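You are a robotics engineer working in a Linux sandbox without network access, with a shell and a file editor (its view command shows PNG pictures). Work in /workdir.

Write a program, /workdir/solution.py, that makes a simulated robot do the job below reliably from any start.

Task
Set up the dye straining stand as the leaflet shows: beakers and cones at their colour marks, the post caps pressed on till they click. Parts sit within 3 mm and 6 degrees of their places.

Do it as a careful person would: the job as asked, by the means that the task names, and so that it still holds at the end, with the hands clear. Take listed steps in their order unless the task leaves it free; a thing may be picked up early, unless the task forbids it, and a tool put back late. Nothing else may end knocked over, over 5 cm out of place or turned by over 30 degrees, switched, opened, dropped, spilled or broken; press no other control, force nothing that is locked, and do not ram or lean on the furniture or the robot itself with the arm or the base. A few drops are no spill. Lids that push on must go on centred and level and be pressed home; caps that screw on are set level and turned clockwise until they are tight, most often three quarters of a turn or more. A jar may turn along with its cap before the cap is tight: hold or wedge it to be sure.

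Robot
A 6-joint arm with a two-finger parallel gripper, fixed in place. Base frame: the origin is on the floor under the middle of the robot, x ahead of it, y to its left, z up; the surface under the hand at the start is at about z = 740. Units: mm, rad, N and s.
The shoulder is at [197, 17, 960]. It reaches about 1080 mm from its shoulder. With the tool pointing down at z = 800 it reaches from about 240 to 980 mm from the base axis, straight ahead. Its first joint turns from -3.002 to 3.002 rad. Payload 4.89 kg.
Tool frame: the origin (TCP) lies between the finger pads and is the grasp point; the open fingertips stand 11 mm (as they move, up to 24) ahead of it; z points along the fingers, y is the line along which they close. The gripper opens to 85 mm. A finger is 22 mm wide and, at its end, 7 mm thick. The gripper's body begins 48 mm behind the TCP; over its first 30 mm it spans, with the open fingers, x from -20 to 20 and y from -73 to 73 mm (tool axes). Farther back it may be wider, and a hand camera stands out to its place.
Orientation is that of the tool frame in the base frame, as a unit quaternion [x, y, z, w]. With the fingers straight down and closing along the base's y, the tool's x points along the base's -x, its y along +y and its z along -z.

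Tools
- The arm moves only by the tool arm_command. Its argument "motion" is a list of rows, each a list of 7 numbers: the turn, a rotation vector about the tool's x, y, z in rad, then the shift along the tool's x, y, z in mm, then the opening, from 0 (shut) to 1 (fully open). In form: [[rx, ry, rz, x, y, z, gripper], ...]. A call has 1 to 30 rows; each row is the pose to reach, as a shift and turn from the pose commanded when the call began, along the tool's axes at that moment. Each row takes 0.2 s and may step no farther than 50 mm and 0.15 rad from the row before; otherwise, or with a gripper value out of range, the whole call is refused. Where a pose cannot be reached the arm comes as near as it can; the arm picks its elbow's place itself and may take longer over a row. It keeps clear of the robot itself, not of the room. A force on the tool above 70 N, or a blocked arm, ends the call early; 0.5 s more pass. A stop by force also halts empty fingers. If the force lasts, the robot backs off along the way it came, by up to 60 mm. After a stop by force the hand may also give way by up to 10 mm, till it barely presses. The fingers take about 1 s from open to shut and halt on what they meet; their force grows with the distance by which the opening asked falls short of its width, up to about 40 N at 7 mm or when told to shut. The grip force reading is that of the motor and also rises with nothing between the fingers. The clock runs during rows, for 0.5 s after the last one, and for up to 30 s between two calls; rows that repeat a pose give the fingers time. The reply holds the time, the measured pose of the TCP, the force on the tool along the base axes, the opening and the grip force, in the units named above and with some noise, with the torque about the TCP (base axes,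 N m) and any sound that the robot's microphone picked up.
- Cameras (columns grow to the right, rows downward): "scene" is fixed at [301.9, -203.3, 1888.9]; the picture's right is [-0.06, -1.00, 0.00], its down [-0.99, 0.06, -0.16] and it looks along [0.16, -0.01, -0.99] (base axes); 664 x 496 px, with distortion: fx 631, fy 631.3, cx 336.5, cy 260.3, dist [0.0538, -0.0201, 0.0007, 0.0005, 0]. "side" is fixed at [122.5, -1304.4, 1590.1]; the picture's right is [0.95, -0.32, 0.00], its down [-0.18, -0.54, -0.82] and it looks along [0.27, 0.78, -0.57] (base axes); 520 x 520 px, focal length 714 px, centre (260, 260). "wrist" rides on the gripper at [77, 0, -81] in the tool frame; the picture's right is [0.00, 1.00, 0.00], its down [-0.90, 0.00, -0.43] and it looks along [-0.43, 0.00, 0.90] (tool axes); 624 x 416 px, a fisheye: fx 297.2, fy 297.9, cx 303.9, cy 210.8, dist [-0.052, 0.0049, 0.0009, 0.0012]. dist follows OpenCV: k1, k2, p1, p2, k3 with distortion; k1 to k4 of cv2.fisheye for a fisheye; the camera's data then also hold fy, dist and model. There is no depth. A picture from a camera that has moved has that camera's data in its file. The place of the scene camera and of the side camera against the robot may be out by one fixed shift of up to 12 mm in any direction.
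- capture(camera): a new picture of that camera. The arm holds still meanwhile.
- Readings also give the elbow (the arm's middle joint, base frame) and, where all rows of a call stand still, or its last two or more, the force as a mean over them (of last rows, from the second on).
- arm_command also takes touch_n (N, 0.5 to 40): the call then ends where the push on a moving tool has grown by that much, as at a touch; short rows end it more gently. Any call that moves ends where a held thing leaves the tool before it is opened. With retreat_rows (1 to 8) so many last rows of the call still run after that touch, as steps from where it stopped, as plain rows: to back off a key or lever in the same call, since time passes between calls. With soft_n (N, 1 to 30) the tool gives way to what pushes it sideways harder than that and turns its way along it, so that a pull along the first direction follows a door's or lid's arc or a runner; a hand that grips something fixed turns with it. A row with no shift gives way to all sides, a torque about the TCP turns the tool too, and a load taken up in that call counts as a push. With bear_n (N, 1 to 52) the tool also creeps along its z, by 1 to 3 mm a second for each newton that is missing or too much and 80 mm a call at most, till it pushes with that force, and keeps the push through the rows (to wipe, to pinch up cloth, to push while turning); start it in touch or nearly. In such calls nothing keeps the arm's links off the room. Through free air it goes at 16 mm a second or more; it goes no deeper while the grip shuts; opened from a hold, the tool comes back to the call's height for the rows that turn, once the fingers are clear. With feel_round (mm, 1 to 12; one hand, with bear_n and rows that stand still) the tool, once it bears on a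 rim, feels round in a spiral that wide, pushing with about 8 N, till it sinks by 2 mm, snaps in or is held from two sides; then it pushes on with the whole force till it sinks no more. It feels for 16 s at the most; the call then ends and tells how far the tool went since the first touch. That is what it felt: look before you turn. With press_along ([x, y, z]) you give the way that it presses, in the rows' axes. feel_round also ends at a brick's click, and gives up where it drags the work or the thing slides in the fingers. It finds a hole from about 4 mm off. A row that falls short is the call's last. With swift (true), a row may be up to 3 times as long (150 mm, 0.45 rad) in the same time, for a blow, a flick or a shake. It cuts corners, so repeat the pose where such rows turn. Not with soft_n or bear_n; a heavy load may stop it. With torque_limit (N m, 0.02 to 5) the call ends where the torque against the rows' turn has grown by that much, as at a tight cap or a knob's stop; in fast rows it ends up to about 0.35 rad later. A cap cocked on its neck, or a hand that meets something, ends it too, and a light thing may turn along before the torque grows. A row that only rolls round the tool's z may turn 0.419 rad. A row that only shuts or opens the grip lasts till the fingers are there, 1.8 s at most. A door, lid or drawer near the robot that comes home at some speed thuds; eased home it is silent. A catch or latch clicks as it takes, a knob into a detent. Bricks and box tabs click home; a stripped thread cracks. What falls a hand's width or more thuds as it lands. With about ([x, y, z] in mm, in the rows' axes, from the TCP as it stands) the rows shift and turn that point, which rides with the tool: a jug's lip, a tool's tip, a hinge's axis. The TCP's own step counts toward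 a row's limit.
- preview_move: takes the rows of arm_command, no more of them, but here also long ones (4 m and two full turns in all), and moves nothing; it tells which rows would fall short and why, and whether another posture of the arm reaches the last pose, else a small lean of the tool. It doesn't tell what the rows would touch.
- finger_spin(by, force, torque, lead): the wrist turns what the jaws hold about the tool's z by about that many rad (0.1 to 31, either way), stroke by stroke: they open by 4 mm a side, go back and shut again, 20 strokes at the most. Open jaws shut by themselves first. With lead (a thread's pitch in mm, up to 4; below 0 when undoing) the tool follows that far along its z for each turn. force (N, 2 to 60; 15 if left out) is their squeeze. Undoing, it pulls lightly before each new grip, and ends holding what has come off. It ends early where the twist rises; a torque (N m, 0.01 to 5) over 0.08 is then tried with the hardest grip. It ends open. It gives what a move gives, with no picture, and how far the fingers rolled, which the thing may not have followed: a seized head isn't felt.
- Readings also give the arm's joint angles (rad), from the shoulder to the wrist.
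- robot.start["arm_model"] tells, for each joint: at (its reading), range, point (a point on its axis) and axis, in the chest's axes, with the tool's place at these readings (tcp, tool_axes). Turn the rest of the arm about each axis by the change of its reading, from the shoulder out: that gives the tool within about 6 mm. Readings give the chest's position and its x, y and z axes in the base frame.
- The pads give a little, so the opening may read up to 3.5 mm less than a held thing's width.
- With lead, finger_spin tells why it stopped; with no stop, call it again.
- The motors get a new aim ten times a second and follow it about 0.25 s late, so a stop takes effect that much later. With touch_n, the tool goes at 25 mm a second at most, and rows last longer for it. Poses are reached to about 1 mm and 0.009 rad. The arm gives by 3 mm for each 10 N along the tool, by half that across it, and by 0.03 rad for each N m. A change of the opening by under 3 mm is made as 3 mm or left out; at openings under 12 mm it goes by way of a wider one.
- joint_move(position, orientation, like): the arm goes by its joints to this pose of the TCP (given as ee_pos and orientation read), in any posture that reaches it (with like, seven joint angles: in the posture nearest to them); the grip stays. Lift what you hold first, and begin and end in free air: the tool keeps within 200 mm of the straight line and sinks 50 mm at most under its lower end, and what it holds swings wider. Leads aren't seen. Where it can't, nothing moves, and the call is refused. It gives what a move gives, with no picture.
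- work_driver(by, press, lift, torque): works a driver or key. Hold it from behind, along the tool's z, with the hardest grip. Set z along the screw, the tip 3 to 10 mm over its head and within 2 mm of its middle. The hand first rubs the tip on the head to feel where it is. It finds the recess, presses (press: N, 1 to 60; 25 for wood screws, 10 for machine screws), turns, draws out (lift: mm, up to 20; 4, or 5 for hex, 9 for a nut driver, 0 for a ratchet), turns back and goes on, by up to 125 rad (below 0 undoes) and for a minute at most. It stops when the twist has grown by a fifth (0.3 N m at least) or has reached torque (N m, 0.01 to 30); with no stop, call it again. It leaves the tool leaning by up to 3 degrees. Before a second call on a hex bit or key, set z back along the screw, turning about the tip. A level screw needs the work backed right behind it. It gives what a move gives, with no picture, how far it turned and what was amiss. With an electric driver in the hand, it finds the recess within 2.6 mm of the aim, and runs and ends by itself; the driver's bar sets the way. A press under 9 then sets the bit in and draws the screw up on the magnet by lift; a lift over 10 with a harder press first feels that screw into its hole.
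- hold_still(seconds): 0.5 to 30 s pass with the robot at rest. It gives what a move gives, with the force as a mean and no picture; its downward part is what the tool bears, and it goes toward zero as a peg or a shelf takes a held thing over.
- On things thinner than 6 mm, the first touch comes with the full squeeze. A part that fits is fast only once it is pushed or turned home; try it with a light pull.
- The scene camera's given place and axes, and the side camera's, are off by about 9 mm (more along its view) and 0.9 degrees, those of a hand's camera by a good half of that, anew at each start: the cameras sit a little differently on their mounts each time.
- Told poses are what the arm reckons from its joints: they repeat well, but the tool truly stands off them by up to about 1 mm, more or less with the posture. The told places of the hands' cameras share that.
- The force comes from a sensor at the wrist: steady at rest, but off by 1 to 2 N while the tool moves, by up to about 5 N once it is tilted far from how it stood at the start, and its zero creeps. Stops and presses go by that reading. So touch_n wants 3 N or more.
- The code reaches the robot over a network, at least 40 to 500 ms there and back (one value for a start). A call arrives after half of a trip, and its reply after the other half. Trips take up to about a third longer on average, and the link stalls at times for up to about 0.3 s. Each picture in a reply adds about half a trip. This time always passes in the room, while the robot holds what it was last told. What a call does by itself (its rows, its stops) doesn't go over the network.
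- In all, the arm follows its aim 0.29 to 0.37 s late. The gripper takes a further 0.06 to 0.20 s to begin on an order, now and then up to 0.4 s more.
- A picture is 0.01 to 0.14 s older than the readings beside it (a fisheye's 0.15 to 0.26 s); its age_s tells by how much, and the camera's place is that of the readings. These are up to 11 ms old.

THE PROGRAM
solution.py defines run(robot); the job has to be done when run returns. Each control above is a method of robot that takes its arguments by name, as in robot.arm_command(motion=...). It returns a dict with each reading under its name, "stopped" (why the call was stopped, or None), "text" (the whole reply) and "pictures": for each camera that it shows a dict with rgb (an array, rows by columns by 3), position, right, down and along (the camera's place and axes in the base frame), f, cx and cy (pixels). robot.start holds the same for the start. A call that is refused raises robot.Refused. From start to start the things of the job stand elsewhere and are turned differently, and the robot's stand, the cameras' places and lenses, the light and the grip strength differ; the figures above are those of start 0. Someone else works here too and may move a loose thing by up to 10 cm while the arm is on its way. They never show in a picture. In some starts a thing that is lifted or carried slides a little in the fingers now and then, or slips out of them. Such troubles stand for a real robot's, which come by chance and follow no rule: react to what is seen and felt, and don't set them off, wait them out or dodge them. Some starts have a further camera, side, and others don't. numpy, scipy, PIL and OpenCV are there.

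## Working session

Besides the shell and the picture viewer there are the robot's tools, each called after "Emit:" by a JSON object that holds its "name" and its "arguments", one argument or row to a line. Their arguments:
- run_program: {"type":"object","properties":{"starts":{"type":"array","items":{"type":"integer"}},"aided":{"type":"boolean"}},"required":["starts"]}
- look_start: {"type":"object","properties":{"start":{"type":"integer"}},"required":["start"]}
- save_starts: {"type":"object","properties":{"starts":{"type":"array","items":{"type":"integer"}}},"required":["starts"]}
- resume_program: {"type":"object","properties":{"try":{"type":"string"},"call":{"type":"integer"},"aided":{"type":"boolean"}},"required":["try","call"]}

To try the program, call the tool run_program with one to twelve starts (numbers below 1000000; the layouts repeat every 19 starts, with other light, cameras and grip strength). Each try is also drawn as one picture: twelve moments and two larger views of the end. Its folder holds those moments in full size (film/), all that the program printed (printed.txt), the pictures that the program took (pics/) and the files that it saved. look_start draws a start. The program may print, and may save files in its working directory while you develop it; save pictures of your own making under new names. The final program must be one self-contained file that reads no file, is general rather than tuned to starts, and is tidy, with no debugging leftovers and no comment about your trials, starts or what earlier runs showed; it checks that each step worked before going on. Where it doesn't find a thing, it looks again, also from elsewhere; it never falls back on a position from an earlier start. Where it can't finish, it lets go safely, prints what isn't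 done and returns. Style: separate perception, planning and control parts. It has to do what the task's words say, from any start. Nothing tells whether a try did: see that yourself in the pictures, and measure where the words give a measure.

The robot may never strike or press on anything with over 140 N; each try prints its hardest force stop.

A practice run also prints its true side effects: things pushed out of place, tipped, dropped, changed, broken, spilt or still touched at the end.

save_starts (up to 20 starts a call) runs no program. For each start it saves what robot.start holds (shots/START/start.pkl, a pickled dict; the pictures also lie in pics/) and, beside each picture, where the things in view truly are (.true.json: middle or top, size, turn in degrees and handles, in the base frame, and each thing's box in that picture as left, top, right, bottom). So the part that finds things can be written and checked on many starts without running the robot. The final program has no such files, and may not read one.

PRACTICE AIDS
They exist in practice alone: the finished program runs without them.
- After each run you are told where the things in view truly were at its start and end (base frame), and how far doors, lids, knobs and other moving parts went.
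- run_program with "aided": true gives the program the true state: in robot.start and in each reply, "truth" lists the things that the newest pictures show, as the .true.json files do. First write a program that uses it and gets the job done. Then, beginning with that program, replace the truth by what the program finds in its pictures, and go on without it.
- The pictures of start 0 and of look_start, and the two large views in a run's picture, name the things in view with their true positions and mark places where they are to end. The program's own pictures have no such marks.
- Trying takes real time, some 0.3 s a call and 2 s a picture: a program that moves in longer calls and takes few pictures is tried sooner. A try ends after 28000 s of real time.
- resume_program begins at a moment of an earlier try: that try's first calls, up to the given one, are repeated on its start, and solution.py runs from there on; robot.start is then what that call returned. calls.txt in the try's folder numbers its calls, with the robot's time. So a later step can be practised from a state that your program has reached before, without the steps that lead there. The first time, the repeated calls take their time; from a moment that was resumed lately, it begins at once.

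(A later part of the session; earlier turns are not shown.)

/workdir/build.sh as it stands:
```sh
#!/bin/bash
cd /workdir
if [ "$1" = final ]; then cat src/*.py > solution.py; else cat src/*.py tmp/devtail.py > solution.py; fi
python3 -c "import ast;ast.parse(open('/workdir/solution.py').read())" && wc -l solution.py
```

```bash
cd /workdir; cat src/a_geometry.py src/d_measure.py
```

```text
"""Assembles the dye straining stand with one arm and its hand camera.

The file has five parts: geometry, the kit's shapes, perception, planning and control.
Lengths are in mm, poses are 4 x 4 matrices in the robot's base frame.
"""
import time
from collections import Counter
from copy import copy
from dataclasses import dataclass
from itertools import permutations, product

import cv2
import numpy as np
from scipy.spatial.transform import Rotation

# ======================================================================================
# Geometry
# ======================================================================================

X, Y, Z = np.eye(3)


def unit(v):
    return v / np.maximum(np.linalg.norm(v, axis=-1, keepdims=True), 1e-9)


def dot(a, b):
    return np.einsum("...i,...i->...", a, b)


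def pose(place=(0, 0, 0), axes=np.eye(3)):
    out = np.eye(4)
    out[:3, :3], out[:3, 3] = axes, place
    return out


def turn(axis, degrees):
    return pose(axes=Rotation.from_rotvec(np.radians(degrees) * unit(np.array(axis, float))).as_matrix())


def shift(x=0.0, y=0.0, z=0.0):
    return pose((x, y, z))


def inverse(frame):
    return np.linalg.inv(frame)


def apply(frame, points):
    return np.asarray(points, float) @ frame[:3, :3].T + frame[:3, 3]


def rotation_vector(frame):
    return Rotation.from_matrix(frame[:3, :3]).as_rotvec()


def nudged(frame, step, about):
    """The frame shifted by step[:3] and turned by step[3:] about a point."""
    axes = cv2.Rodrigues(np.array(step[3:], float))[0]
    return pose(about + step[:3] - axes @ about, axes) @ frame


def angle(a, b):
    return np.degrees(np.arccos(np.clip(unit(a) @ unit(b), -1, 1)))


def heading(vector):
    return np.degrees(np.arctan2(vector[1], vector[0]))


def aligning(a, b):
    """The smallest turn that takes direction a to direction b."""
    axis = np.cross(a, b)
    if np.linalg.norm(axis) < 1e-9:
        axis = np.cross(a, X if abs(a[0]) < 0.9 else Y)
    return turn(axis, angle(a, b))


def between(a, b, share):
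    """The pose that lies that share of the way from a to b."""
    part = Rotation.from_rotvec(share * rotation_vector(inverse(a) @ b)).as_matrix()
    return pose(a[:3, 3] + share * (b[:3, 3] - a[:3, 3]), a[:3, :3] @ part)


def apart(a, b):
    """The distance (mm) and the angle (degrees) between two poses."""
    return np.linalg.norm(a[:3, 3] - b[:3, 3]), np.degrees(np.linalg.norm(rotation_vector(inverse(a) @ b)))


def box_distance(points, middle, half):
    gap = np.abs(points - middle) - half
    return np.linalg.norm(np.maximum(gap, 0), axis=-1) + np.minimum(gap.max(axis=-1), 0)


def circle(count):
    a = (np.arange(count) + 0.5) * 2 * np.pi / count
    return np.stack([np.cos(a), np.sin(a), np.zeros(count)], axis=1)


# ======================================================================================
# Perception: cameras and the fitting of shapes to pictures
# ======================================================================================

NOMINAL_TILT = np.degrees(np.arcsin(0.43))
NOMINAL_MOUNT = shift(77, 0, -81) @ turn(Y, -NOMINAL_TILT) @ turn(Z, 90)


@dataclass(eq=False)
class Body:
    """A shape at a pose."""
    shape: Shape
    pose: np.ndarray

    @property
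    def middle(self):
        return apply(self.pose, self.shape.middle)

    @property
    def axis(self):
        return self.pose[:3, 2]

    @property
    def skin(self):
        return apply(self.pose, self.shape.skin)

    @property
    def bottom(self):
        return self.skin[:, 2].min()

    @property
    def top(self):
        return self.skin[:, 2].max()

    def distance(self, points):
        return self.shape.distance(apply(inverse(self.pose), points))

    def near(self, place, reach):
        return np.linalg.norm(self.middle - place) < self.shape.radius + reach

    def at(self, new_pose):
        return Body(self.shape, new_pose)


class View:
    """One picture of the hand camera, with the pose that the tool had."""

    def __init__(self, picture, mount, opening):
        told = pose(picture["position"], np.column_stack([picture[k] for k in ("right", "down", "along")]))
        told[:3, :3] = Rotation.from_matrix(told[:3, :3]).as_matrix()
        self.tool = told @ inverse(NOMINAL_MOUNT)
        self.opening = opening
        self.focal = np.array([picture["f"], picture.get("fy", picture["f"])], float)
        self.centre = np.array([picture["cx"], picture["cy"]], float)
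        self.bend = np.array(picture.get("dist", np.zeros(4)), float)
        self.fisheye = picture.get("model") == "fisheye"
        self.rgb = np.ascontiguousarray(picture["rgb"])
        self.image = cv2.GaussianBlur(self.rgb.astype(np.float32), (0, 0), 0.7)
        self.lit = self.lit_part()
        self.set_mount(mount)

    def set_mount(self, mount):
        self.mount = mount
        self.free = self.lit & ~self.hand_part()

    @property
    def camera(self):
        return self.tool @ self.mount

    def lit_part(self):
        """The picture less its border and the black corners outside the lens' circle."""
        height, width = self.rgb.shape[:2]
        rows, columns = np.mgrid[:height, :width]
        reach = np.hypot(columns - self.centre[0], rows - self.centre[1])
        bright = cv2.blur(self.rgb.max(axis=2), (3, 3)) > 35
        lit = reach < np.percentile(reach[bright], 99.7) - 3 if bright.any() else bright
        lit[:3], lit[-3:], lit[:, :3], lit[:, -3:] = False, False, False, False
        return lit

    def hand_part(self):
        mask = np.zeros(self.rgb.shape[:2], np.uint8)
        for middle, half in finger_boxes(self.opening) + [PALM]:
            pixels = self.project(apply(self.tool, middle + (half + 1.2) * BOX_OUTLINE))
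            cv2.fillConvexPoly(mask, cv2.convexHull(np.round(pixels).astype(np.int32)), 1)
        return mask > 0

    def project(self, points):
        local = apply(inverse(self.camera), points)
        across = np.maximum(np.hypot(local[..., 0], local[..., 1]), 1e-9)
        theta = np.minimum(np.arctan2(across, local[..., 2]), 1.5)
        k = self.bend
        if self.fisheye:
            t2 = theta ** 2
            radius = theta * (1 + t2 * (k[0] + t2 * (k[1] + t2 * (k[2] + t2 * k[3]))))
        else:
            radius = np.tan(theta)
            radius = radius * (1 + k[0] * radius ** 2 + k[1] * np.minimum(radius, 1) ** 4)
        return local[..., :2] * (radius / across)[..., None] * self.focal + self.centre

    def shows(self, pixels):
        height, width = self.free.shape
        return self.free[np.clip(pixels[..., 1], 0, height - 1).astype(int),
                         np.clip(pixels[..., 0], 0, width - 1).astype(int)]


def sample(image, pixels, method=cv2.INTER_LINEAR):
    pixels = pixels.astype(np.float32)
    return cv2.remap(image, pixels[..., 0], pixels[..., 1], method, borderMode=cv2.BORDER_REPLICATE)


def hidden(points, eye, body, margin):
    """Which of the points the body hides from the eye, were it thicker by the margin."""
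    into = inverse(body.pose)
    points, eye = apply(into, points), apply(into, eye)
    ways, lengths = unit(eye - points), np.linalg.norm(eye - points, axis=1)
    offset = body.shape.middle - points
    nearest = dot(offset, ways)
    inside = (body.shape.radius + max(margin, 0)) ** 2 - dot(offset, offset) + nearest ** 2
    chord = np.sqrt(np.maximum(inside, 0))
    gone, end = np.maximum(nearest - chord, 1.0), np.minimum(nearest + chord, lengths)
    out = np.zeros(len(points), bool)
    live = np.flatnonzero(gone < end)
    while len(live):
        gap = body.shape.distance(points[live] + gone[live, None] * ways[live]) - margin
        out[live[gap < 0]] = True
        gone[live] += np.maximum(gap, 1.5)
        live = live[(gap >= 0) & (gone[live] < end[live])]
    return out


def fixed_edges(shape, eye, up):
    place, tangent, normal1, normal2, way1, way2, cue, kind = shape.samples.transpose(1, 0, 2)
    kind, sight = kind[:, 0], unit(eye - place)
    facing1, facing2 = dot(normal1, sight), dot(normal2, sight)
    crease = (facing1 > 0.12) & (facing2 > 0.12) & (kind == EDGE)
    rise1, rise2 = normal1 @ up, normal2 @ up
    first = np.where(crease, rise1 > rise2, facing1 >= facing2)
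    way = np.where(first[:, None], way1, way2)
    lit = (np.where(first, rise1, rise2) > 0.6) & (kind == EDGE)
    brim = (np.maximum(rise1, rise2) > 0.8) & (np.abs(rise1 - rise2) > 0.3)
    grazing = np.where(kind == PAINT, np.clip(np.linalg.norm(eye) / 1400, 0.1, 0.2), 0.2)
    keep = np.where(crease, brim, np.maximum(facing1, facing2) > grazing)
    keep &= lit | (kind != EDGE) | (shape.wall is not None)
    keep |= kind == RIDGE
    cue = np.where((crease | (kind == RIDGE))[:, None], LIGHT, cue)
    shade = np.where(crease, -shape.shadowed, np.where(lit, shape.top, shape.wall or 0) * (kind == EDGE))
    return [f[keep] for f in (place, tangent, way, cue, shade, kind, crease)]


def limb_edges(shape, eye):
    x, y, radius, z, outward, upward = shape.limbs[:, :6].T
    across = np.hypot(eye[0] - x, eye[1] - y)
    cosine = (radius + (eye[2] - z) * outward / np.maximum(upward, 1e-6)) / np.maximum(across, 1e-6)
    keep = np.flatnonzero((np.abs(cosine) < 0.9) & (across > 0.3 * np.abs(eye[2] - z)))
    spread = np.arccos(cosine[keep])
    keep, spread = np.tile(keep, 2), np.concatenate([spread, -spread])
    bearing = np.arctan2(eye[1] - y, eye[0] - x)[keep] + spread
    out = np.stack([np.cos(bearing), np.sin(bearing), 0 * bearing], axis=1)
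    place = np.stack([x, y, z], axis=1)[keep] + radius[keep, None] * out
    tangent = outward[keep, None] * out + upward[keep, None] * Z
    none = np.zeros(len(keep))
    return place, tangent, -out, shape.limbs[keep, 6:], none + (shape.wall or 0), none, none > 0


class Outline:
    """The edges of a body that face an eye, in the body's own frame."""

    def __init__(self, body, eye):
        into = inverse(body.pose)
        own_eye, up = apply(into, eye), into[:3, :3] @ Z
        shape = body.shape.tumbled if body.shape.tumbled and up[2] < 0.7 else body.shape
        pairs = zip(fixed_edges(shape, own_eye, up), limb_edges(shape, own_eye))
        self.body, self.eye = Body(shape, body.pose), eye
        self.place, self.tangent, self.way, self.cue, self.shade, self.kind, self.crease = map(np.concatenate, pairs)

    def keep(self, which):
        for name in ("place", "tangent", "way", "cue", "shade", "kind", "crease"):
            setattr(self, name, getattr(self, name)[which])

    def thin(self, most):
        self.keep(np.linspace(0, len(self.place) - 1, min(len(self.place), most)).astype(int))

    def drop_hidden(self, others=()):
        blockers = [] if self.body.shape.translucent else [(self.body, -0.45)]
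        for other, margin in blockers + [(other, 1.2) for other in others]:
            self.keep(~hidden(apply(self.body.pose, self.place), self.eye, other, margin))

    def placed(self, at):
        """The samples' places at a pose, and the ways across them, square to the line of sight."""
        place = apply(at, self.place)
        across = unit(np.cross(self.tangent @ at[:3, :3].T, place - self.eye))
        return place, across * np.where(dot(across, self.way @ at[:3, :3].T) < 0, -1, 1)[:, None]


class Trace(Outline):
    """The part of an outline that one view shows."""

    def __init__(self, body, view, others=(), most=400):
        super().__init__(body, view.camera[:3, 3])
        self.view = view
        self.keep(view.shows(view.project(apply(body.pose, self.place))))
        self.thin(most)
        self.drop_hidden(others)

    def responses(self, at, reach):
        """How strongly each edge shows at half-pixel steps across its expected place."""
        view = self.view
        place, across = self.placed(at)
        scale = view.focal[0] / np.linalg.norm(place - self.eye, axis=1)
        pixel = view.project(place)
        step = view.project(place + across / scale[:, None]) - pixel
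        offsets = np.arange(-reach - 2.5, reach + 2.6, 0.5)
        pixels = pixel[:, None] + offsets[:, None] * step[:, None]
        colours = sample(view.image, pixels, cv2.INTER_CUBIC)
        cue, light = np.einsum("nkc,nc->nk", colours, self.cue), colours @ LIGHT
        response = cue[:, 6:-2] - cue[:, 2:-6]
        response = np.maximum(response, self.shade[:, None] * (light[:, 6:-2] - light[:, 2:-6]))
        ridge = self.kind == RIDGE
        response[ridge] = (light[:, 4:-4] - np.maximum(light[:, :-8], light[:, 8:]) / 2
                           - (light[:, :-8] + light[:, 8:]) / 4)[ridge] * 2
        response /= 0.12 * light.mean(axis=1, keepdims=True) + 5
        return place, across, scale, offsets[4:-4], response * view.shows(pixels[:, 4:-4])

    def match(self, at, reach):
        """For each sample: place, way across, pixels per mm, offset of the edge found, and its weight."""
        place, across, scale, offsets, response = self.responses(at, reach)
        inner = response[:, 1:-1]
        peak = (inner >= response[:, :-2]) & (inner > response[:, 2:])
        merit = peak * np.sqrt(np.maximum(inner, 0)) / (1 + (offsets[1:-1] / reach) ** 2)
        rows, best = np.arange(len(place)), merit.argmax(axis=1) + 1
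        before, top, after = (response[rows, best + k] for k in (-1, 0, 1))
        offset = offsets[best] + 0.25 * np.clip((after - before) / np.maximum(2 * top - before - after, 1e-6), -1, 1)
        return place, across, scale, offset, np.clip((top - 0.25) / 0.5, 0, 1) * (merit.max(axis=1) > 0)


def share_in_view(body, view, others):
    """How much of the body's outline lies in the picture with nothing in front of it."""
    whole = Outline(body, view.camera[:3, 3])
    whole.drop_hidden()
    return len(Trace(body, view, others, most=2000).place) / max(len(whole.place), 1)


def without_edges(view, bodies):
    """The view with the edges of those bodies blanked, so that they can't pass for another's."""
    mask = np.zeros(view.free.shape, np.uint8)
    for body in bodies:
        trace = Trace(body, view, [other for other in bodies if other is not body], most=2000)
        for sign in (-1, 1):
            ends = np.stack([trace.place, trace.place + sign * SPACING / 2 * trace.tangent], axis=1)
            cv2.polylines(mask, np.round(view.project(apply(body.pose, ends))).astype(np.int32), False, 1, 2)
    view = copy(view)
    view.free = view.free & (mask == 0)
    return view


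def lever(place, across, scale, about):
    """How far each edge moves in the picture for a shift and a turn about a point."""
    return np.hstack([across, np.cross(place - about, across)]) * scale[:, None]


def trust(offset, weight, reach):
    return weight / (1 + (offset / (0.3 * reach)) ** 2) ** 2


@dataclass
class Sighting:
    """A fitted body, the share of its visible edges that were found, and their number."""
    body: Body
    support: float
    count: int


def fit(body, views, others=(), shifts=(20, 20, 20), turns=(20, 20, 20), reaches=(7, 4, 2, 2), axes=np.eye(3)):
    """Moves the body till its edges lie on those of the pictures.

    Shifts (mm) and turns (degrees) say how far it may be off along the given axes.
    """
    frame = np.kron(np.eye(2), axes)
    prior = frame @ np.diag(1 / np.concatenate([shifts, np.radians(turns)]) ** 2) @ frame.T
    moved = np.zeros(6)
    for reach in reaches:
        traces = [Trace(body, view, others) for view in views]
        for _ in range(2):
            normal, pull, hits, count = prior.copy(), -prior @ moved, 0.0, 0
            for trace in traces:
                if len(trace.place) < 4:
                    continue
                place, across, scale, offset, weight = trace.match(body.pose, reach)
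                rows, trusted = lever(place, across, scale, body.middle), trust(offset, weight, max(reach, 3))
                normal += rows.T @ (rows * trusted[:, None])
                pull += rows.T @ (trusted * offset)
                hits, count = hits + np.sum(weight / (1 + offset ** 4)), count + len(offset)
            step = np.linalg.solve(normal, pull)
            moved += step
            body = body.at(nudged(body.pose, step, body.middle))
    return Sighting(body, hits / (count + 5), count)


def calibrate(base, views):
    """Finds the camera's true seat on the hand, together with the base's pose."""
    mount = views[0].mount
    prior = np.diag(np.concatenate([np.full(6, 1e-3), np.full(3, 0.1), np.full(3, 1e3)]))
    for reach in (14, 10, 7, 5, 3, 2, 2):
        traces = [Trace(base, view) for view in views]
        for _ in range(2):
            normal, pull = prior.copy(), np.zeros(12)
            for view, trace in zip(views, traces):
                if len(trace.place) < 4:
                    continue
                place, across, scale, offset, weight = trace.match(base.pose, reach)
                own = lever(place, across, scale, view.camera[:3, 3]) @ np.kron(np.eye(2), view.tool[:3, :3])
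                rows = np.hstack([lever(place, across, scale, base.middle), -own])
                trusted = trust(offset, weight, max(reach, 3))
                normal += rows.T @ (rows * trusted[:, None])
                pull += rows.T @ (trusted * offset)
            step = np.linalg.solve(normal, pull)
            base = base.at(nudged(base.pose, step[:6], base.middle))
            mount = nudged(mount, step[6:], mount[:3, 3])
            for view in views:
                view.set_mount(mount)
    return mount, base
```

```bash
cd /workdir; cat src/e_search.py src/f_scene.py
```

```text
# ======================================================================================
# Perception: searching pictures for a shape
# ======================================================================================

CELL, STRIDE, DIRECTIONS, UNSEEN = 2.0, 3.0, 16, 0.3


class Chart:
    """A view redrawn on a level plane, with maps of its edges by their direction."""

    def __init__(self, view, level, known=()):
        self.eye, self.level = view.camera[:3, 3], level
        self.reach = min(1.5 * (self.eye[2] - level), 560)
        steps = np.arange(-self.reach, self.reach, CELL)
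        self.origin, self.size = self.eye[:2] + steps[0], len(steps)
        x, y = np.meshgrid(self.eye[0] + steps, self.eye[1] + steps, indexing="ij")
        pixels = view.project(np.stack([x, y, np.full_like(x, level)], axis=-1))
        image = sample(view.image, pixels)
        self.light = cv2.blur(image @ LIGHT.astype(np.float32), (5, 5))
        self.slopes = [cv2.Sobel(image, cv2.CV_32F, *order, scale=0.25) for order in ((0, 1), (1, 0))]
        self.shown = view.shows(pixels).astype(np.uint8)
        for body in known:
            cells = np.round(self.cells(body.skin)).astype(np.int32)
            cv2.fillConvexPoly(self.shown, cv2.convexHull(cells[:, ::-1].copy()), 0)
        self.shown = cv2.erode(self.shown, np.ones((3, 3)), borderValue=0)
        self.maps = {}

    def spread(self, points):
        """By how much lengths at the points' heights grow on the plane."""
        return (self.eye[2] - self.level) / np.maximum(self.eye[2] - points[:, 2], 20)

    def cells(self, points):
        return (self.eye[:2] + (points[:, :2] - self.eye[:2]) * self.spread(points)[:, None] - self.origin) / CELL

    def edge_maps(self, cue, contrast):
        key = (*cue, contrast)
        if key not in self.maps:
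            x, y = (slope @ np.float32(cue) / (contrast * self.light + 5) for slope in self.slopes)
            maps = []
            for a, b, _ in circle(DIRECTIONS).astype(np.float32):
                strength = np.clip(a * x + b * y - 0.8 * np.abs(a * y - b * x), 0, 1) * self.shown
                strength = cv2.blur(cv2.dilate(strength, np.ones((2, 2)), anchor=(0, 0)), (2, 2), anchor=(1, 1))
                strength = cv2.dilate(strength, cv2.getStructuringElement(cv2.MORPH_CROSS, (3, 3)))
                maps.append(np.where(self.shown, strength, UNSEEN))
            self.maps[key] = (255 * np.array(maps)).astype(np.uint8).ravel()
        return self.maps[key]

    def scores(self, body, steps):
        """How well the body's outline shows, for each shift of it by steps along x and y."""
        outline = Outline(body, self.eye)
        outline.keep((outline.kind != RIDGE) & ~outline.crease)
        outline.thin(90)
        outline.drop_hidden()
        outline.thin(64)
        place, across = outline.placed(body.pose)
        cells = self.cells(place)
        along = self.cells(place + outline.tangent @ body.pose[:3, :3].T) - cells
        normal = along[:, ::-1] * (1, -1)
        normal *= np.sign(dot(normal, self.cells(place + across) - cells))[:, None]
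        direction = np.floor(np.arctan2(normal[:, 1], normal[:, 0]) / (2 * np.pi) * DIRECTIONS).astype(int)
        moved = cells[:, :, None] + self.spread(place)[:, None, None] * steps / CELL
        moved = np.clip(moved + 0.5, 0, self.size - 1).astype(np.int32)
        rows = ((direction[:, None] % DIRECTIONS * self.size + moved[:, 0]) * self.size).astype(np.int32)
        total = np.zeros((len(steps), len(steps)))
        looks = np.column_stack([outline.cue, outline.shade])
        for look in np.unique(looks, axis=0):
            same = (looks == look).all(axis=1)
            index = rows[same, :, None] + moved[same, 1, None, :]
            found = self.edge_maps(look[:3], body.shape.contrast).take(index)
            if look[3]:
                found = np.maximum(found, self.edge_maps(look[3] * LIGHT, body.shape.contrast).take(index))
            total += found.sum(axis=0, dtype=np.int32)
        return total / 255 / (len(place) + 3)

    def candidates(self, shape, rests, centre, reach):
        """Poses near the centre where the shape may lie, with their scores."""
        half = reach if shape.flat else 42.0
        steps = np.arange(-half - STRIDE, half + STRIDE + 0.1, STRIDE)
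        count = int(np.ceil(reach / (2 * half) - 0.5))
        found = []
        for tile in centre[:2] + 2 * half * (np.array(list(np.ndindex(2 * count + 1, 2 * count + 1))) - count):
            if not shape.flat and np.linalg.norm(tile - self.eye[:2]) > 0.62 * self.reach:
                continue
            poses = [shift(*tile, self.level) @ rest for rest in rests]
            scores = np.array([self.scores(Body(shape, at), steps) for at in poses])
            best = scores.max(axis=0)
            peaks = (best == cv2.dilate(best, np.ones((7, 7)))) & (best > UNSEEN + 0.08)
            for i, j in np.argwhere(peaks[1:-1, 1:-1]) + 1:
                found.append((best[i, j], shift(steps[i], steps[j]) @ poses[scores[:, i, j].argmax()]))
        return found


def resting(shape, tilt, headings, spins=(0,)):
    """Poses of the shape over the origin that touch the ground, tilted towards several sides."""
    poses = []
    for way in np.arange(headings) * 360 / headings:
        for spin in spins:
            at = turn(Z, way) @ turn(Y, tilt) @ turn(Z, spin)
            poses.append(shift(*-apply(at, shape.middle)[:2], -apply(at, shape.skin)[:, 2].min()) @ at)
    return poses


def ways_to_rest(shape):
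    """Groups of poses in which the shape may be found, the likeliest first."""
    if shape.flat:
        return [resting(shape, 0, 1, np.arange(0, 360 / shape.symmetry, 2.5))]
    if shape.symmetry:
        return [resting(shape, 0, 1, np.arange(0, 90, 15)), resting(shape, 90, 36), resting(shape, 70, 36)]
    upright = shift(z=shape.hanging) @ resting(shape, 0, 1)[0]
    aside = resting(shape, 38, 12) + resting(shape, 150, 8) if shape.topples else resting(shape, shape.lying, 24)
    return [[upright], resting(shape, 180, 1), aside, resting(shape, 18, 8)]


def proposals(shape, rests, views, level, known=(), near=None, reach=150):
    """The distinct poses that the views suggest, best first: near a place or below each camera."""
    found = []
    for view in views:
        if view.camera[2, 3] > level + 60:
            centre, extent = (view.tool[:3, 3], 250) if near is None else (near, reach)
            found += Chart(view, level, known).candidates(shape, rests, centre, extent)
    kept = []
    for _, at in sorted(found, key=lambda option: -option[0]):
        body = Body(shape, at)
        if all(np.linalg.norm(body.middle - other.middle) > 8 for other in kept):
            kept.append(body)
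    return kept


def nearest_views(body, views, count=3):
    return sorted(views, key=lambda view: np.linalg.norm(view.camera[:3, 3] - body.middle))[:count]


def read_marks(base, views):
    """The colours of the base's marks, in the order of its row."""
    tints = np.zeros((3, 3))
    for view in views:
        for k in range(3):
            pixels = view.project(apply(base.pose, [[(k - 1) * PITCH, v, DECK] for v in (MARK_ROW, MARK_ROW + 26)]))
            if view.shows(pixels).all():
                mark, white = sample(view.image, pixels[None])[0]
                tints[k] += [CUES[colour] @ (mark / white) for colour in COLOURS]
    order = max(permutations(range(3)), key=lambda order: tints[range(3), order].sum())
    return [COLOURS[k] for k in order]


# ======================================================================================
# Perception: what stands where
# ======================================================================================

SURE, LIKELY, GONE = 0.7, 0.52, 0.3     # shares of a body's edges that show in the pictures
GUESSED, SEEN, STUDIED = range(3)       # how well a loose part's pose is known
PLAY = 0.4                              # of a part in its seat, at the least
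IN_SEAT = (2.0, 2.5, 3.5)               # the largest misfit of a seated part
LEAFLET_HALF = 330.0                    # half the width of the room that the leaflet takes behind the mat


def by_support(sighting):
    return sighting.support


def convincing(sighting):
    return sighting.count >= 25 and sighting.support >= (0.76 if sighting.body.shape.flat else LIKELY)


def find_base(view, level):
    """The base in one view, on a surface at about that level."""
    for rise in (0, -30, 30, -60, 60):
        for body in proposals(BASE, ways_to_rest(BASE)[0], [view], level + rise)[:2]:
            sighting = fit(body, [view])
            if sighting.count > 150 and sighting.support > SURE:
                return sighting.body
    return None


def steadiness(held, view, earlier, others):
    """Of the held part's edges that would tell of a slide, the share that shows just where it did earlier."""
    trace = Trace(held, view, others)
    if len(trace.place) < 4:
        return 1.0
    _, across, _, offset, weight = trace.match(held.pose, 3)
    trace.view, trace.eye = earlier, earlier.camera[:3, 3]
    *_, offset_then, weight_then = trace.match(earlier.tool @ inverse(view.tool) @ held.pose, 3)
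    telling = (1 - (across @ view.tool[:3, 1]) ** 2) ** 2 * weight_then
    stayed = (np.abs(offset - offset_then) < 0.8) & (weight > 0.1)
    return (telling @ stayed + 0.5) / (telling.sum() + 0.5)


def fit_held(held, view, others, squash, earlier):
    """Where the held part is. It may have slid along the pads or swung between them.

    Squash is the share of its width that the grip leaves to it. Earlier is the last view in this grip, if any.
    """
    axes, tip = view.tool[:3, :3], fingertip(view.opening)
    pivot = apply(view.tool, (tip - 6) * Z)
    seen = held.at(view.tool @ np.diag([1, squash, 1, 1]) @ inverse(view.tool) @ held.pose)

    def slid(body, reaches, ahead=0.0, deeper=0.0, swing=0.0):
        step = np.concatenate([axes @ (ahead, 0, deeper), np.radians(swing) * axes[:, 1]])
        return fit(body.at(nudged(body.pose, step, pivot)), [view], others, (3, 0.3, 2), (1, 3, 0.4), reaches, axes)

    def merit(sighting):
        return sighting.support - 0.002 * sum(apart(sighting.body.pose, seen.pose))

    best = fit(seen, [view], others, (2, 0.3, 0.02), (0.3, 0.02, 0.3), (5, 3, 2), axes)
    if steadiness(seen, view, earlier, others) < 0.4 if earlier else best.support < 0.4:
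        skin = apply(inverse(view.tool), seen.skin)
        overlap = tip - skin[np.abs(skin[:, 0]) < PAD_HALF_WIDTH, 2].min(initial=tip)
        starts = product((0, 6, -6), np.arange(-10, min(overlap, 36), 5), (0, 8, -8))
        rough = sorted((slid(seen, (8, 4), *start) for start in starts), key=merit)[-3:] + [best]
        loose = max((slid(start.body, (5, 3, 2), ahead) for start in rough for ahead in (0, 1.5, -1.5)), key=merit)
        best = loose if merit(loose) > (best.support - 0.02 if earlier else SURE - 0.05) else best
    return Sighting(held.at(best.body.pose @ inverse(seen.pose) @ held.pose), best.support, best.count)


class Scene:
    """The bodies on the table by name, and which of them are seated in the stand."""

    def __init__(self, base):
        self.bodies = {"base": base}
        self.seated = {}
        self.grades = {}
        self.level = base.pose[2, 3]
        self.table = self.level - MAT_HEIGHT
        self.mat = None

    @property
    def base(self):
        return self.bodies["base"]

    def others(self, *names):
        return [body for name, body in self.bodies.items() if name not in names]

    def loose(self, shape=None):
        return [name for name, body in self.bodies.items()
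                if name not in (*self.seated, "base", "rack") and shape in (None, body.shape)]

    def ground(self, points, margin=0.0):
        """The height of the mat or the table under each point."""
        if self.mat is None:
            return np.full(np.shape(points)[:-1], self.level)
        on_mat = (np.abs(apply(inverse(self.mat.pose), points)[..., :2]) < MAT_HALF + margin).all(axis=-1)
        return np.where(on_mat, self.level, self.table)

    def find_mat(self, views):
        rests = [shift(z=-MAT_HEIGHT) @ turn(Z, yaw) for yaw in range(180)]
        options = proposals(MAT, rests, views[:1], self.level, near=self.base.middle, reach=150)[:3]
        fits = [fit(body, views, self.others(), (20, 20, 0.01), (0.01, 0.01, 10)) for body in options]
        best = max(fits, key=by_support, default=None)
        if best and best.support > 0.4:
            self.mat = best.body

    def infer_rack(self):
        """The rack stands under the cones that hang in it."""
        cones = np.array([body.pose[:3, 3] for body in self.others()
                          if body.shape in CONES.values() and angle(body.axis, Z) < 10])
        if len(cones) == 3:
            along = np.linalg.svd(cones[:, :2] - cones[:, :2].mean(axis=0))[2][0]
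            self.bodies["rack"] = Body(RACK, shift(*cones.mean(axis=0)[:2], self.level) @ turn(Z, heading(along)))

    def in_work_area(self, place):
        """Whether a place is on the mat or near it, and not where the leaflet stands."""
        if self.mat is None:
            return True
        along, behind = self.behind_mat(place)
        return -2 * MAT_HALF[1] - 110 < behind < (40 if along < LEAFLET_HALF else 150) and along < MAT_HALF[0] + 150

    def behind_mat(self, points):
        """How far points lie from the mat's middle along its length, and how far behind its far edge."""
        local = apply(inverse(self.mat.pose), points)
        return np.abs(local[..., 0]), local[..., 1] * np.sign(self.mat.pose[0, 1]) - MAT_HALF[1]

    @staticmethod
    def gap(body, others):
        near = [other for other in others if other.near(body.middle, body.shape.radius + 5)]
        return min([other.distance(body.skin).min() for other in near], default=np.inf)

    def possible(self, body, others):
        """Whether a body could be there: borne by something and inside nothing."""
        gap = self.gap(body, others)
        steady = np.abs(np.subtract(body.shape.tilts, angle(body.axis, Z))).min() < 25
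        borne = body.bottom > self.table - 5 and (gap < 5 or steady and body.bottom < self.level + 10)
        distinct = all(np.linalg.norm(body.middle - other.middle) > 9 for other in others)
        return borne and distinct and gap > -4 and self.in_work_area(body.middle)

    def at_rest(self, body, eye):
        """The body turned to the nearest way to rest, and moved along the line of sight onto the ground."""
        tilt = min(body.shape.tilts, key=lambda option: abs(option - angle(body.axis, Z)))
        axis = (turn(Z, heading(body.axis)) @ turn(Y, tilt))[:3, 2]
        body = body.at(nudged(body.pose, np.append(0 * Z, rotation_vector(aligning(body.axis, axis))), body.middle))
        sight = body.middle - eye
        rise = self.ground(body.middle) + body.shape.hanging * (tilt == 0) - body.bottom
        return body.at(pose(sight * rise / sight[2]) @ body.pose)

    def measure(self, body, views, others, thorough=False):
        """Fits a loose part. It rests plainly on the ground, unless it shows otherwise and has something to lean on."""
        views, shape = nearest_views(body, views), body.shape

        def fit_at_rest(start):
            start = self.at_rest(start, views[0].camera[:3, 3])
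            return fit(start, views, others, (5, 5, 0.1), (0.03, 0.03, 10), (7, 4, 2, 2))

        free = fit(body, views, others, (8, 8, 4), (5, 5, 10))
        if free.support < SURE:
            free = max(free, fit(free.body, views, others, (8, 8, 4), (9, 9, 10)), key=by_support)
        if thorough:
            free = self.shake(free, views, others)
        rested = fit_at_rest(free.body)
        if shape.ambiguous and free.support > GONE:
            poses = resting(shape, 0, 1) + resting(shape, 180, 1) + resting(shape, shape.lying, 12)
            starts = [Body(shape, pose(free.body.middle - apply(at, shape.middle)) @ at) for at in poses]
            rival = max(map(fit_at_rest, starts), key=by_support)
            rested = rival if rival.support > rested.support + 0.04 else rested
        propped = np.ptp(self.ground(free.body.skin)) > 0 or self.gap(free.body, others) < 4 or self.mat is None
        alike = angle(rested.body.axis, free.body.axis) < (2 if shape.flat else 6)
        margin = 0.2 if not propped else 0.08 if alike else 0.03
        return free if free.support > rested.support + margin else rested

    def shake(self, best, views, others):
        """Fits again from poses all round the best so far, since edges also hold a shifted or reversed shape."""
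        def merit(sighting):
            return sighting.support - 0.2 * (not self.possible(sighting.body, others))

        for _ in range(4):
            body, before = best.body, merit(best)
            along = body.pose[:3, 0] if body.shape.flat else body.axis
            across = unit(np.cross(along, Z + 0.01 * X))
            ways = [(along * distance, 0 * Z) for distance in (-16, -8, 8, 16)]
            ways += [(unit(views[0].camera[:3, 3] - body.middle) * distance, 0 * Z) for distance in (-14, 14)]
            ways += [(0 * Z, axis * swing) for axis in (along, across, np.cross(along, across))
                     for swing in (-0.5, -0.22, 0.22, 0.5)]
            ways += [(along * distance, np.cross(along, across) * np.pi) for distance in (-20, 0, 20)]
            starts = [body.at(nudged(body.pose, np.concatenate(way), body.middle)) for way in ways]
            best = max([best] + [fit(start, views, others, (9, 9, 9), (12, 12, 12)) for start in starts], key=merit)
            if merit(best) < before + 0.01:
                break
        return best

    def credible(self, sighting, views, others):
        """Whether the body can be there, and shows by edges of its own."""
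        body, views = sighting.body, nearest_views(sighting.body, views)
        if not (convincing(sighting) and self.possible(body, others)):
            return False
        if max(share_in_view(body, view, others) for view in views) < (0.4 if body.shape.flat else 0.6):
            return False
        near = [other for other in others if other.near(body.middle, body.shape.radius + 60)]
        own = [without_edges(view, near) for view in views]
        return fit(body, own, others, (0.1,) * 3, (0.1,) * 3, (2,)).support > LIKELY

    def search(self, shape, views, others, near=None, thorough=False):
        """The best sighting of a body of that shape that is none of the others.

        A thorough search also looks on the stand, and for a body that leans on something.
        """
        found, likely = [], []
        levels = [self.level] + [self.level + DECK + rise for rise in (0, SLAB, 107) if thorough]
        for level, rests in product(levels, ways_to_rest(shape)):
            options = proposals(shape, rests, views, level, others if level == self.level else (), near)
            options = [body for body in options if self.in_work_area(body.middle)][:5]
            sightings = sorted((self.measure(body, views, others) for body in options), key=by_support, reverse=True)
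            if best := next((sighting for sighting in sightings if self.credible(sighting, views, others)), None):
                if best.support > SURE or angle(best.body.axis, Z) < 5:
                    return best
                likely.append(best)
            found += [sighting for sighting in sightings if self.gap(sighting.body, others) > -8]
        for sighting in sorted(found, key=by_support, reverse=True)[:4 * thorough]:
            sighting = self.measure(sighting.body, views, others, thorough)
            if self.credible(sighting, views, others):
                likely.append(sighting)
        return max(likely, key=by_support, default=None)

    def add_parts(self, steps, views, thorough=False):
        """Searches the views for the parts not yet known. Returns the shapes still missing."""
        missing = []
        for shape in (BRIDGE, PLATE, *CONES.values(), SIEVE, POST, *BEAKERS.values(), PESTLE, CAP):
            wanted = sum(step.shape is shape for step in steps)
            while sum(body.shape is shape for body in self.others()) < wanted:
                sighting = self.search(shape, views, self.others(), thorough=thorough)
                if sighting is None:
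                    missing.append(shape)
                    break
                self.add(sighting.body, SEEN)
            if "rack" not in self.bodies:
                self.infer_rack()
        return missing

    def add(self, body, grade):
        name = next(name for k in range(99) if (name := f"loose {body.shape.name} {k}") not in self.bodies)
        self.bodies[name], self.grades[name] = body, grade
        return name

    def add_fallen(self, body):
        """Adds a part that has slipped out of the fingers, where it would land if it fell straight."""
        while body.bottom > self.level + 1 and self.gap(body, self.others()) > -1:
            body = body.at(shift(z=-2) @ body.pose)
        self.add(body, GUESSED)

    def in_doubt(self, name):
        """Whether a loose part wants a look from several sides: one view only tells of one that stands plainly."""
        body = self.bodies[name]
        plain = angle(body.axis, Z) < 1 and body.bottom < self.level + body.shape.hanging + 1.5
        return self.grades[name] < (SEEN if plain and not body.shape.ambiguous else STUDIED)

    def on_stand(self, name):
        skin = apply(inverse(self.base.pose), self.bodies[name].skin)
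        return (np.abs(skin[:, :2]) < BASE_HALF).all(axis=1).any()

    def urgency(self, name):
        """Sorts like parts: any that lies on the stand first, then the upright ones, the nearest first."""
        body = self.bodies[name]
        return not self.on_stand(name), angle(body.axis, Z) > 30, np.linalg.norm(body.middle - self.base.middle)

    def locate(self, name, views, thorough=False):
        """Measures a loose part again, wherever it has got to nearby. Tells whether it was found."""
        body, others = self.bodies[name], self.others(name)
        best = self.measure(body, views, others, thorough)
        if not self.credible(best, views, others):
            best = self.search(body.shape, views, others, body.middle, thorough)
        if best:
            self.bodies[name], self.grades[name] = best.body, SEEN
        return best is not None

    def study(self, name, views):
        """Measures a part that has been found from views of several sides. Tells whether they agree on it."""
        best = self.measure(self.bodies[name], views, self.others(name), thorough=True)
        if best.support > LIKELY:
            self.bodies[name], self.grades[name] = best.body, STUDIED
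        return best.support > LIKELY

    def stayed(self, name, view):
        """Whether the view shows a studied part just where it was."""
        sighting = fit(self.bodies[name], [view], self.others(name), (1, 1, 0.5), (0.5, 0.5, 0.5), (3, 2))
        near = np.linalg.norm(sighting.body.middle - self.bodies[name].middle) < 2.5
        return self.grades[name] == STUDIED and near and sighting.support > 0.4

    def review(self, view, held=(), spared=None):
        """Follows the loose parts that the view shows to have left their places."""
        for name in self.loose():
            body = self.bodies[name]
            if name != spared and np.linalg.norm(body.middle[:2] - view.tool[:2, 3]) < 230 + body.shape.radius:
                others = self.others(name) + list(held)
                sighting = fit(body, [view], others, (1.5, 1.5, 0.5), (0.3, 0.3, 1), (3, 2))
                if sighting.count > 30 and sighting.support < (LIKELY if body.shape.flat else GONE):
                    found = self.search(body.shape, [view], others, body.middle)
                    if found:
                        self.bodies[name], self.grades[name] = found.body, SEEN

    def fit_stand(self, views, held=()):
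        """Measures the base again and takes the seated parts along. Tells whether it was seen in place."""
        others = self.others("base") + list(held)
        sighting = fit(self.base, views, others, (2, 2, 0.3), (0.03, 0.03, 1), (5, 3, 2))
        if sighting.count > 60 and sighting.support < LIKELY:
            options = [body for body in proposals(self.base.shape, ways_to_rest(BASE)[0], views[-1:], self.level,
                                                  near=self.base.middle)[:3]]
            fits = [fit(body, views[-1:], held, (9, 9, 0.3), (0.03, 0.03, 5)) for body in options]
            sighting = max(fits + [sighting], key=by_support)
        if sighting.support < 0.45:
            return sighting.count <= 60
        change = sighting.body.pose @ inverse(self.base.pose)
        for name in ("base", *self.seated):
            self.bodies[name] = self.bodies[name].at(change @ self.bodies[name].pose)
        return True

    def fit_seated(self, name, views, held=()):
        """Measures where a seated part stands within its play."""
        sighting = fit(self.bodies[name], views, self.others(name) + list(held),
                       (0.25, 0.25, 0.05), (0.02, 0.02, 0.3), (3, 2))
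        if sighting.support > 0.45:
            self.bodies[name] = sighting.body

    def seat(self, step):
        """Where the part belongs: where its holders stand, but back towards the plan as far as its play allows."""
        planned = self.base.pose @ step.seat
        if step.holders == ("base",):
            return planned
        offsets = []
        for name in step.holders:
            meant = self.base.pose @ self.seated[name].seat
            change = like_pose(self.bodies[name], meant) @ inverse(meant)
            point = planned[:3, 3] if self.bodies[name].shape.flat else meant[:3, 3]
            offsets.append(apply(change, point) - point)
        offset = np.mean(offsets, axis=0)
        offset -= unit(offset) * min(np.linalg.norm(offset), PLAY)
        swing = (offsets[-1] - offsets[0]) @ planned[:3, 1] / (2 * POST_REACH)
        return pose(offset) @ planned @ turn(Z, np.degrees(swing))

    def sits(self, name, step, views):
        """Whether the views show the part in its seat. Its pose is corrected either way."""
        others = self.others(name)
        body = Body(step.shape, like_pose(Body(step.shape, self.seat(step)), self.bodies[name].pose))
        swing = step.shape.radius / 20
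        tight = fit(body, views, others, (0.6, 0.6, 0.4), (0.15, 0.15, 0.5), (3, 2, 2))
        free = fit(body, views, others, (3, 3, 3), (swing, swing, 3))
        near = np.less(np.abs(misfit(free.body, body.pose)), IN_SEAT).all()
        seated = max(tight.support, free.support) > 0.45 and (near or tight.support > free.support - 0.04)
        self.bodies[name] = body if seated else free.body
        return seated

    def lying_in(self, step):
        """The loose part, if any, that has come to lie in the step's seat."""
        for name in self.loose(step.shape):
            if np.less(np.abs(misfit(self.bodies[name], self.seat(step))), IN_SEAT).all():
                return name
        return None

    def has_left(self, name, views):
        """Whether the views should show a seated part, and don't."""
        sighting = fit(self.bodies[name], views, self.others(name), (1, 1, 1), (0.5, 0.5, 1), (3, 2))
        covered = any(name in step.holders and step.shape is SIEVE for step in self.seated.values())
        return not covered and sighting.count > 40 and sighting.support < 0.2

    def count_in(self, name, step, views):
        """Makes a loose part one of the stand's."""
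        body = self.bodies.pop(name)
        self.bodies[step.name] = body.at(like_pose(body.at(self.seat(step)), body.pose))
        self.seated[step.name] = step
        for _ in range(2):
            self.fit_seated(step.name, views)


def like_pose(body, target):
    """Of the poses in which the body looks the same, the one turned most like the target."""
    seen = inverse(body.pose) @ target
    spin = np.degrees(np.arctan2(seen[1, 0] - seen[0, 1], seen[0, 0] + seen[1, 1]))
    if body.shape.symmetry:
        spin = np.round(spin * body.shape.symmetry / 360) * 360 / body.shape.symmetry
    return body.pose @ turn(Z, spin)


def misfit(body, seat):
    """How far a body is from a seat: sideways and upward in mm, and its turn in degrees."""
    offset = apply(inverse(seat), body.middle) - body.shape.middle
    return np.hypot(*offset[:2]), offset[2], apart(like_pose(body, seat), seat)[1]
```

```bash
cd /workdir; ./build.sh final; python3 tmp/lint.py; grep -n "open(\|pickle\|truth\|dprint" solution.py; awk 'length>120' solution.py | wc -l; cp solution.py /tmp/final_a.py
```

```text
2267 solution.py
0
```

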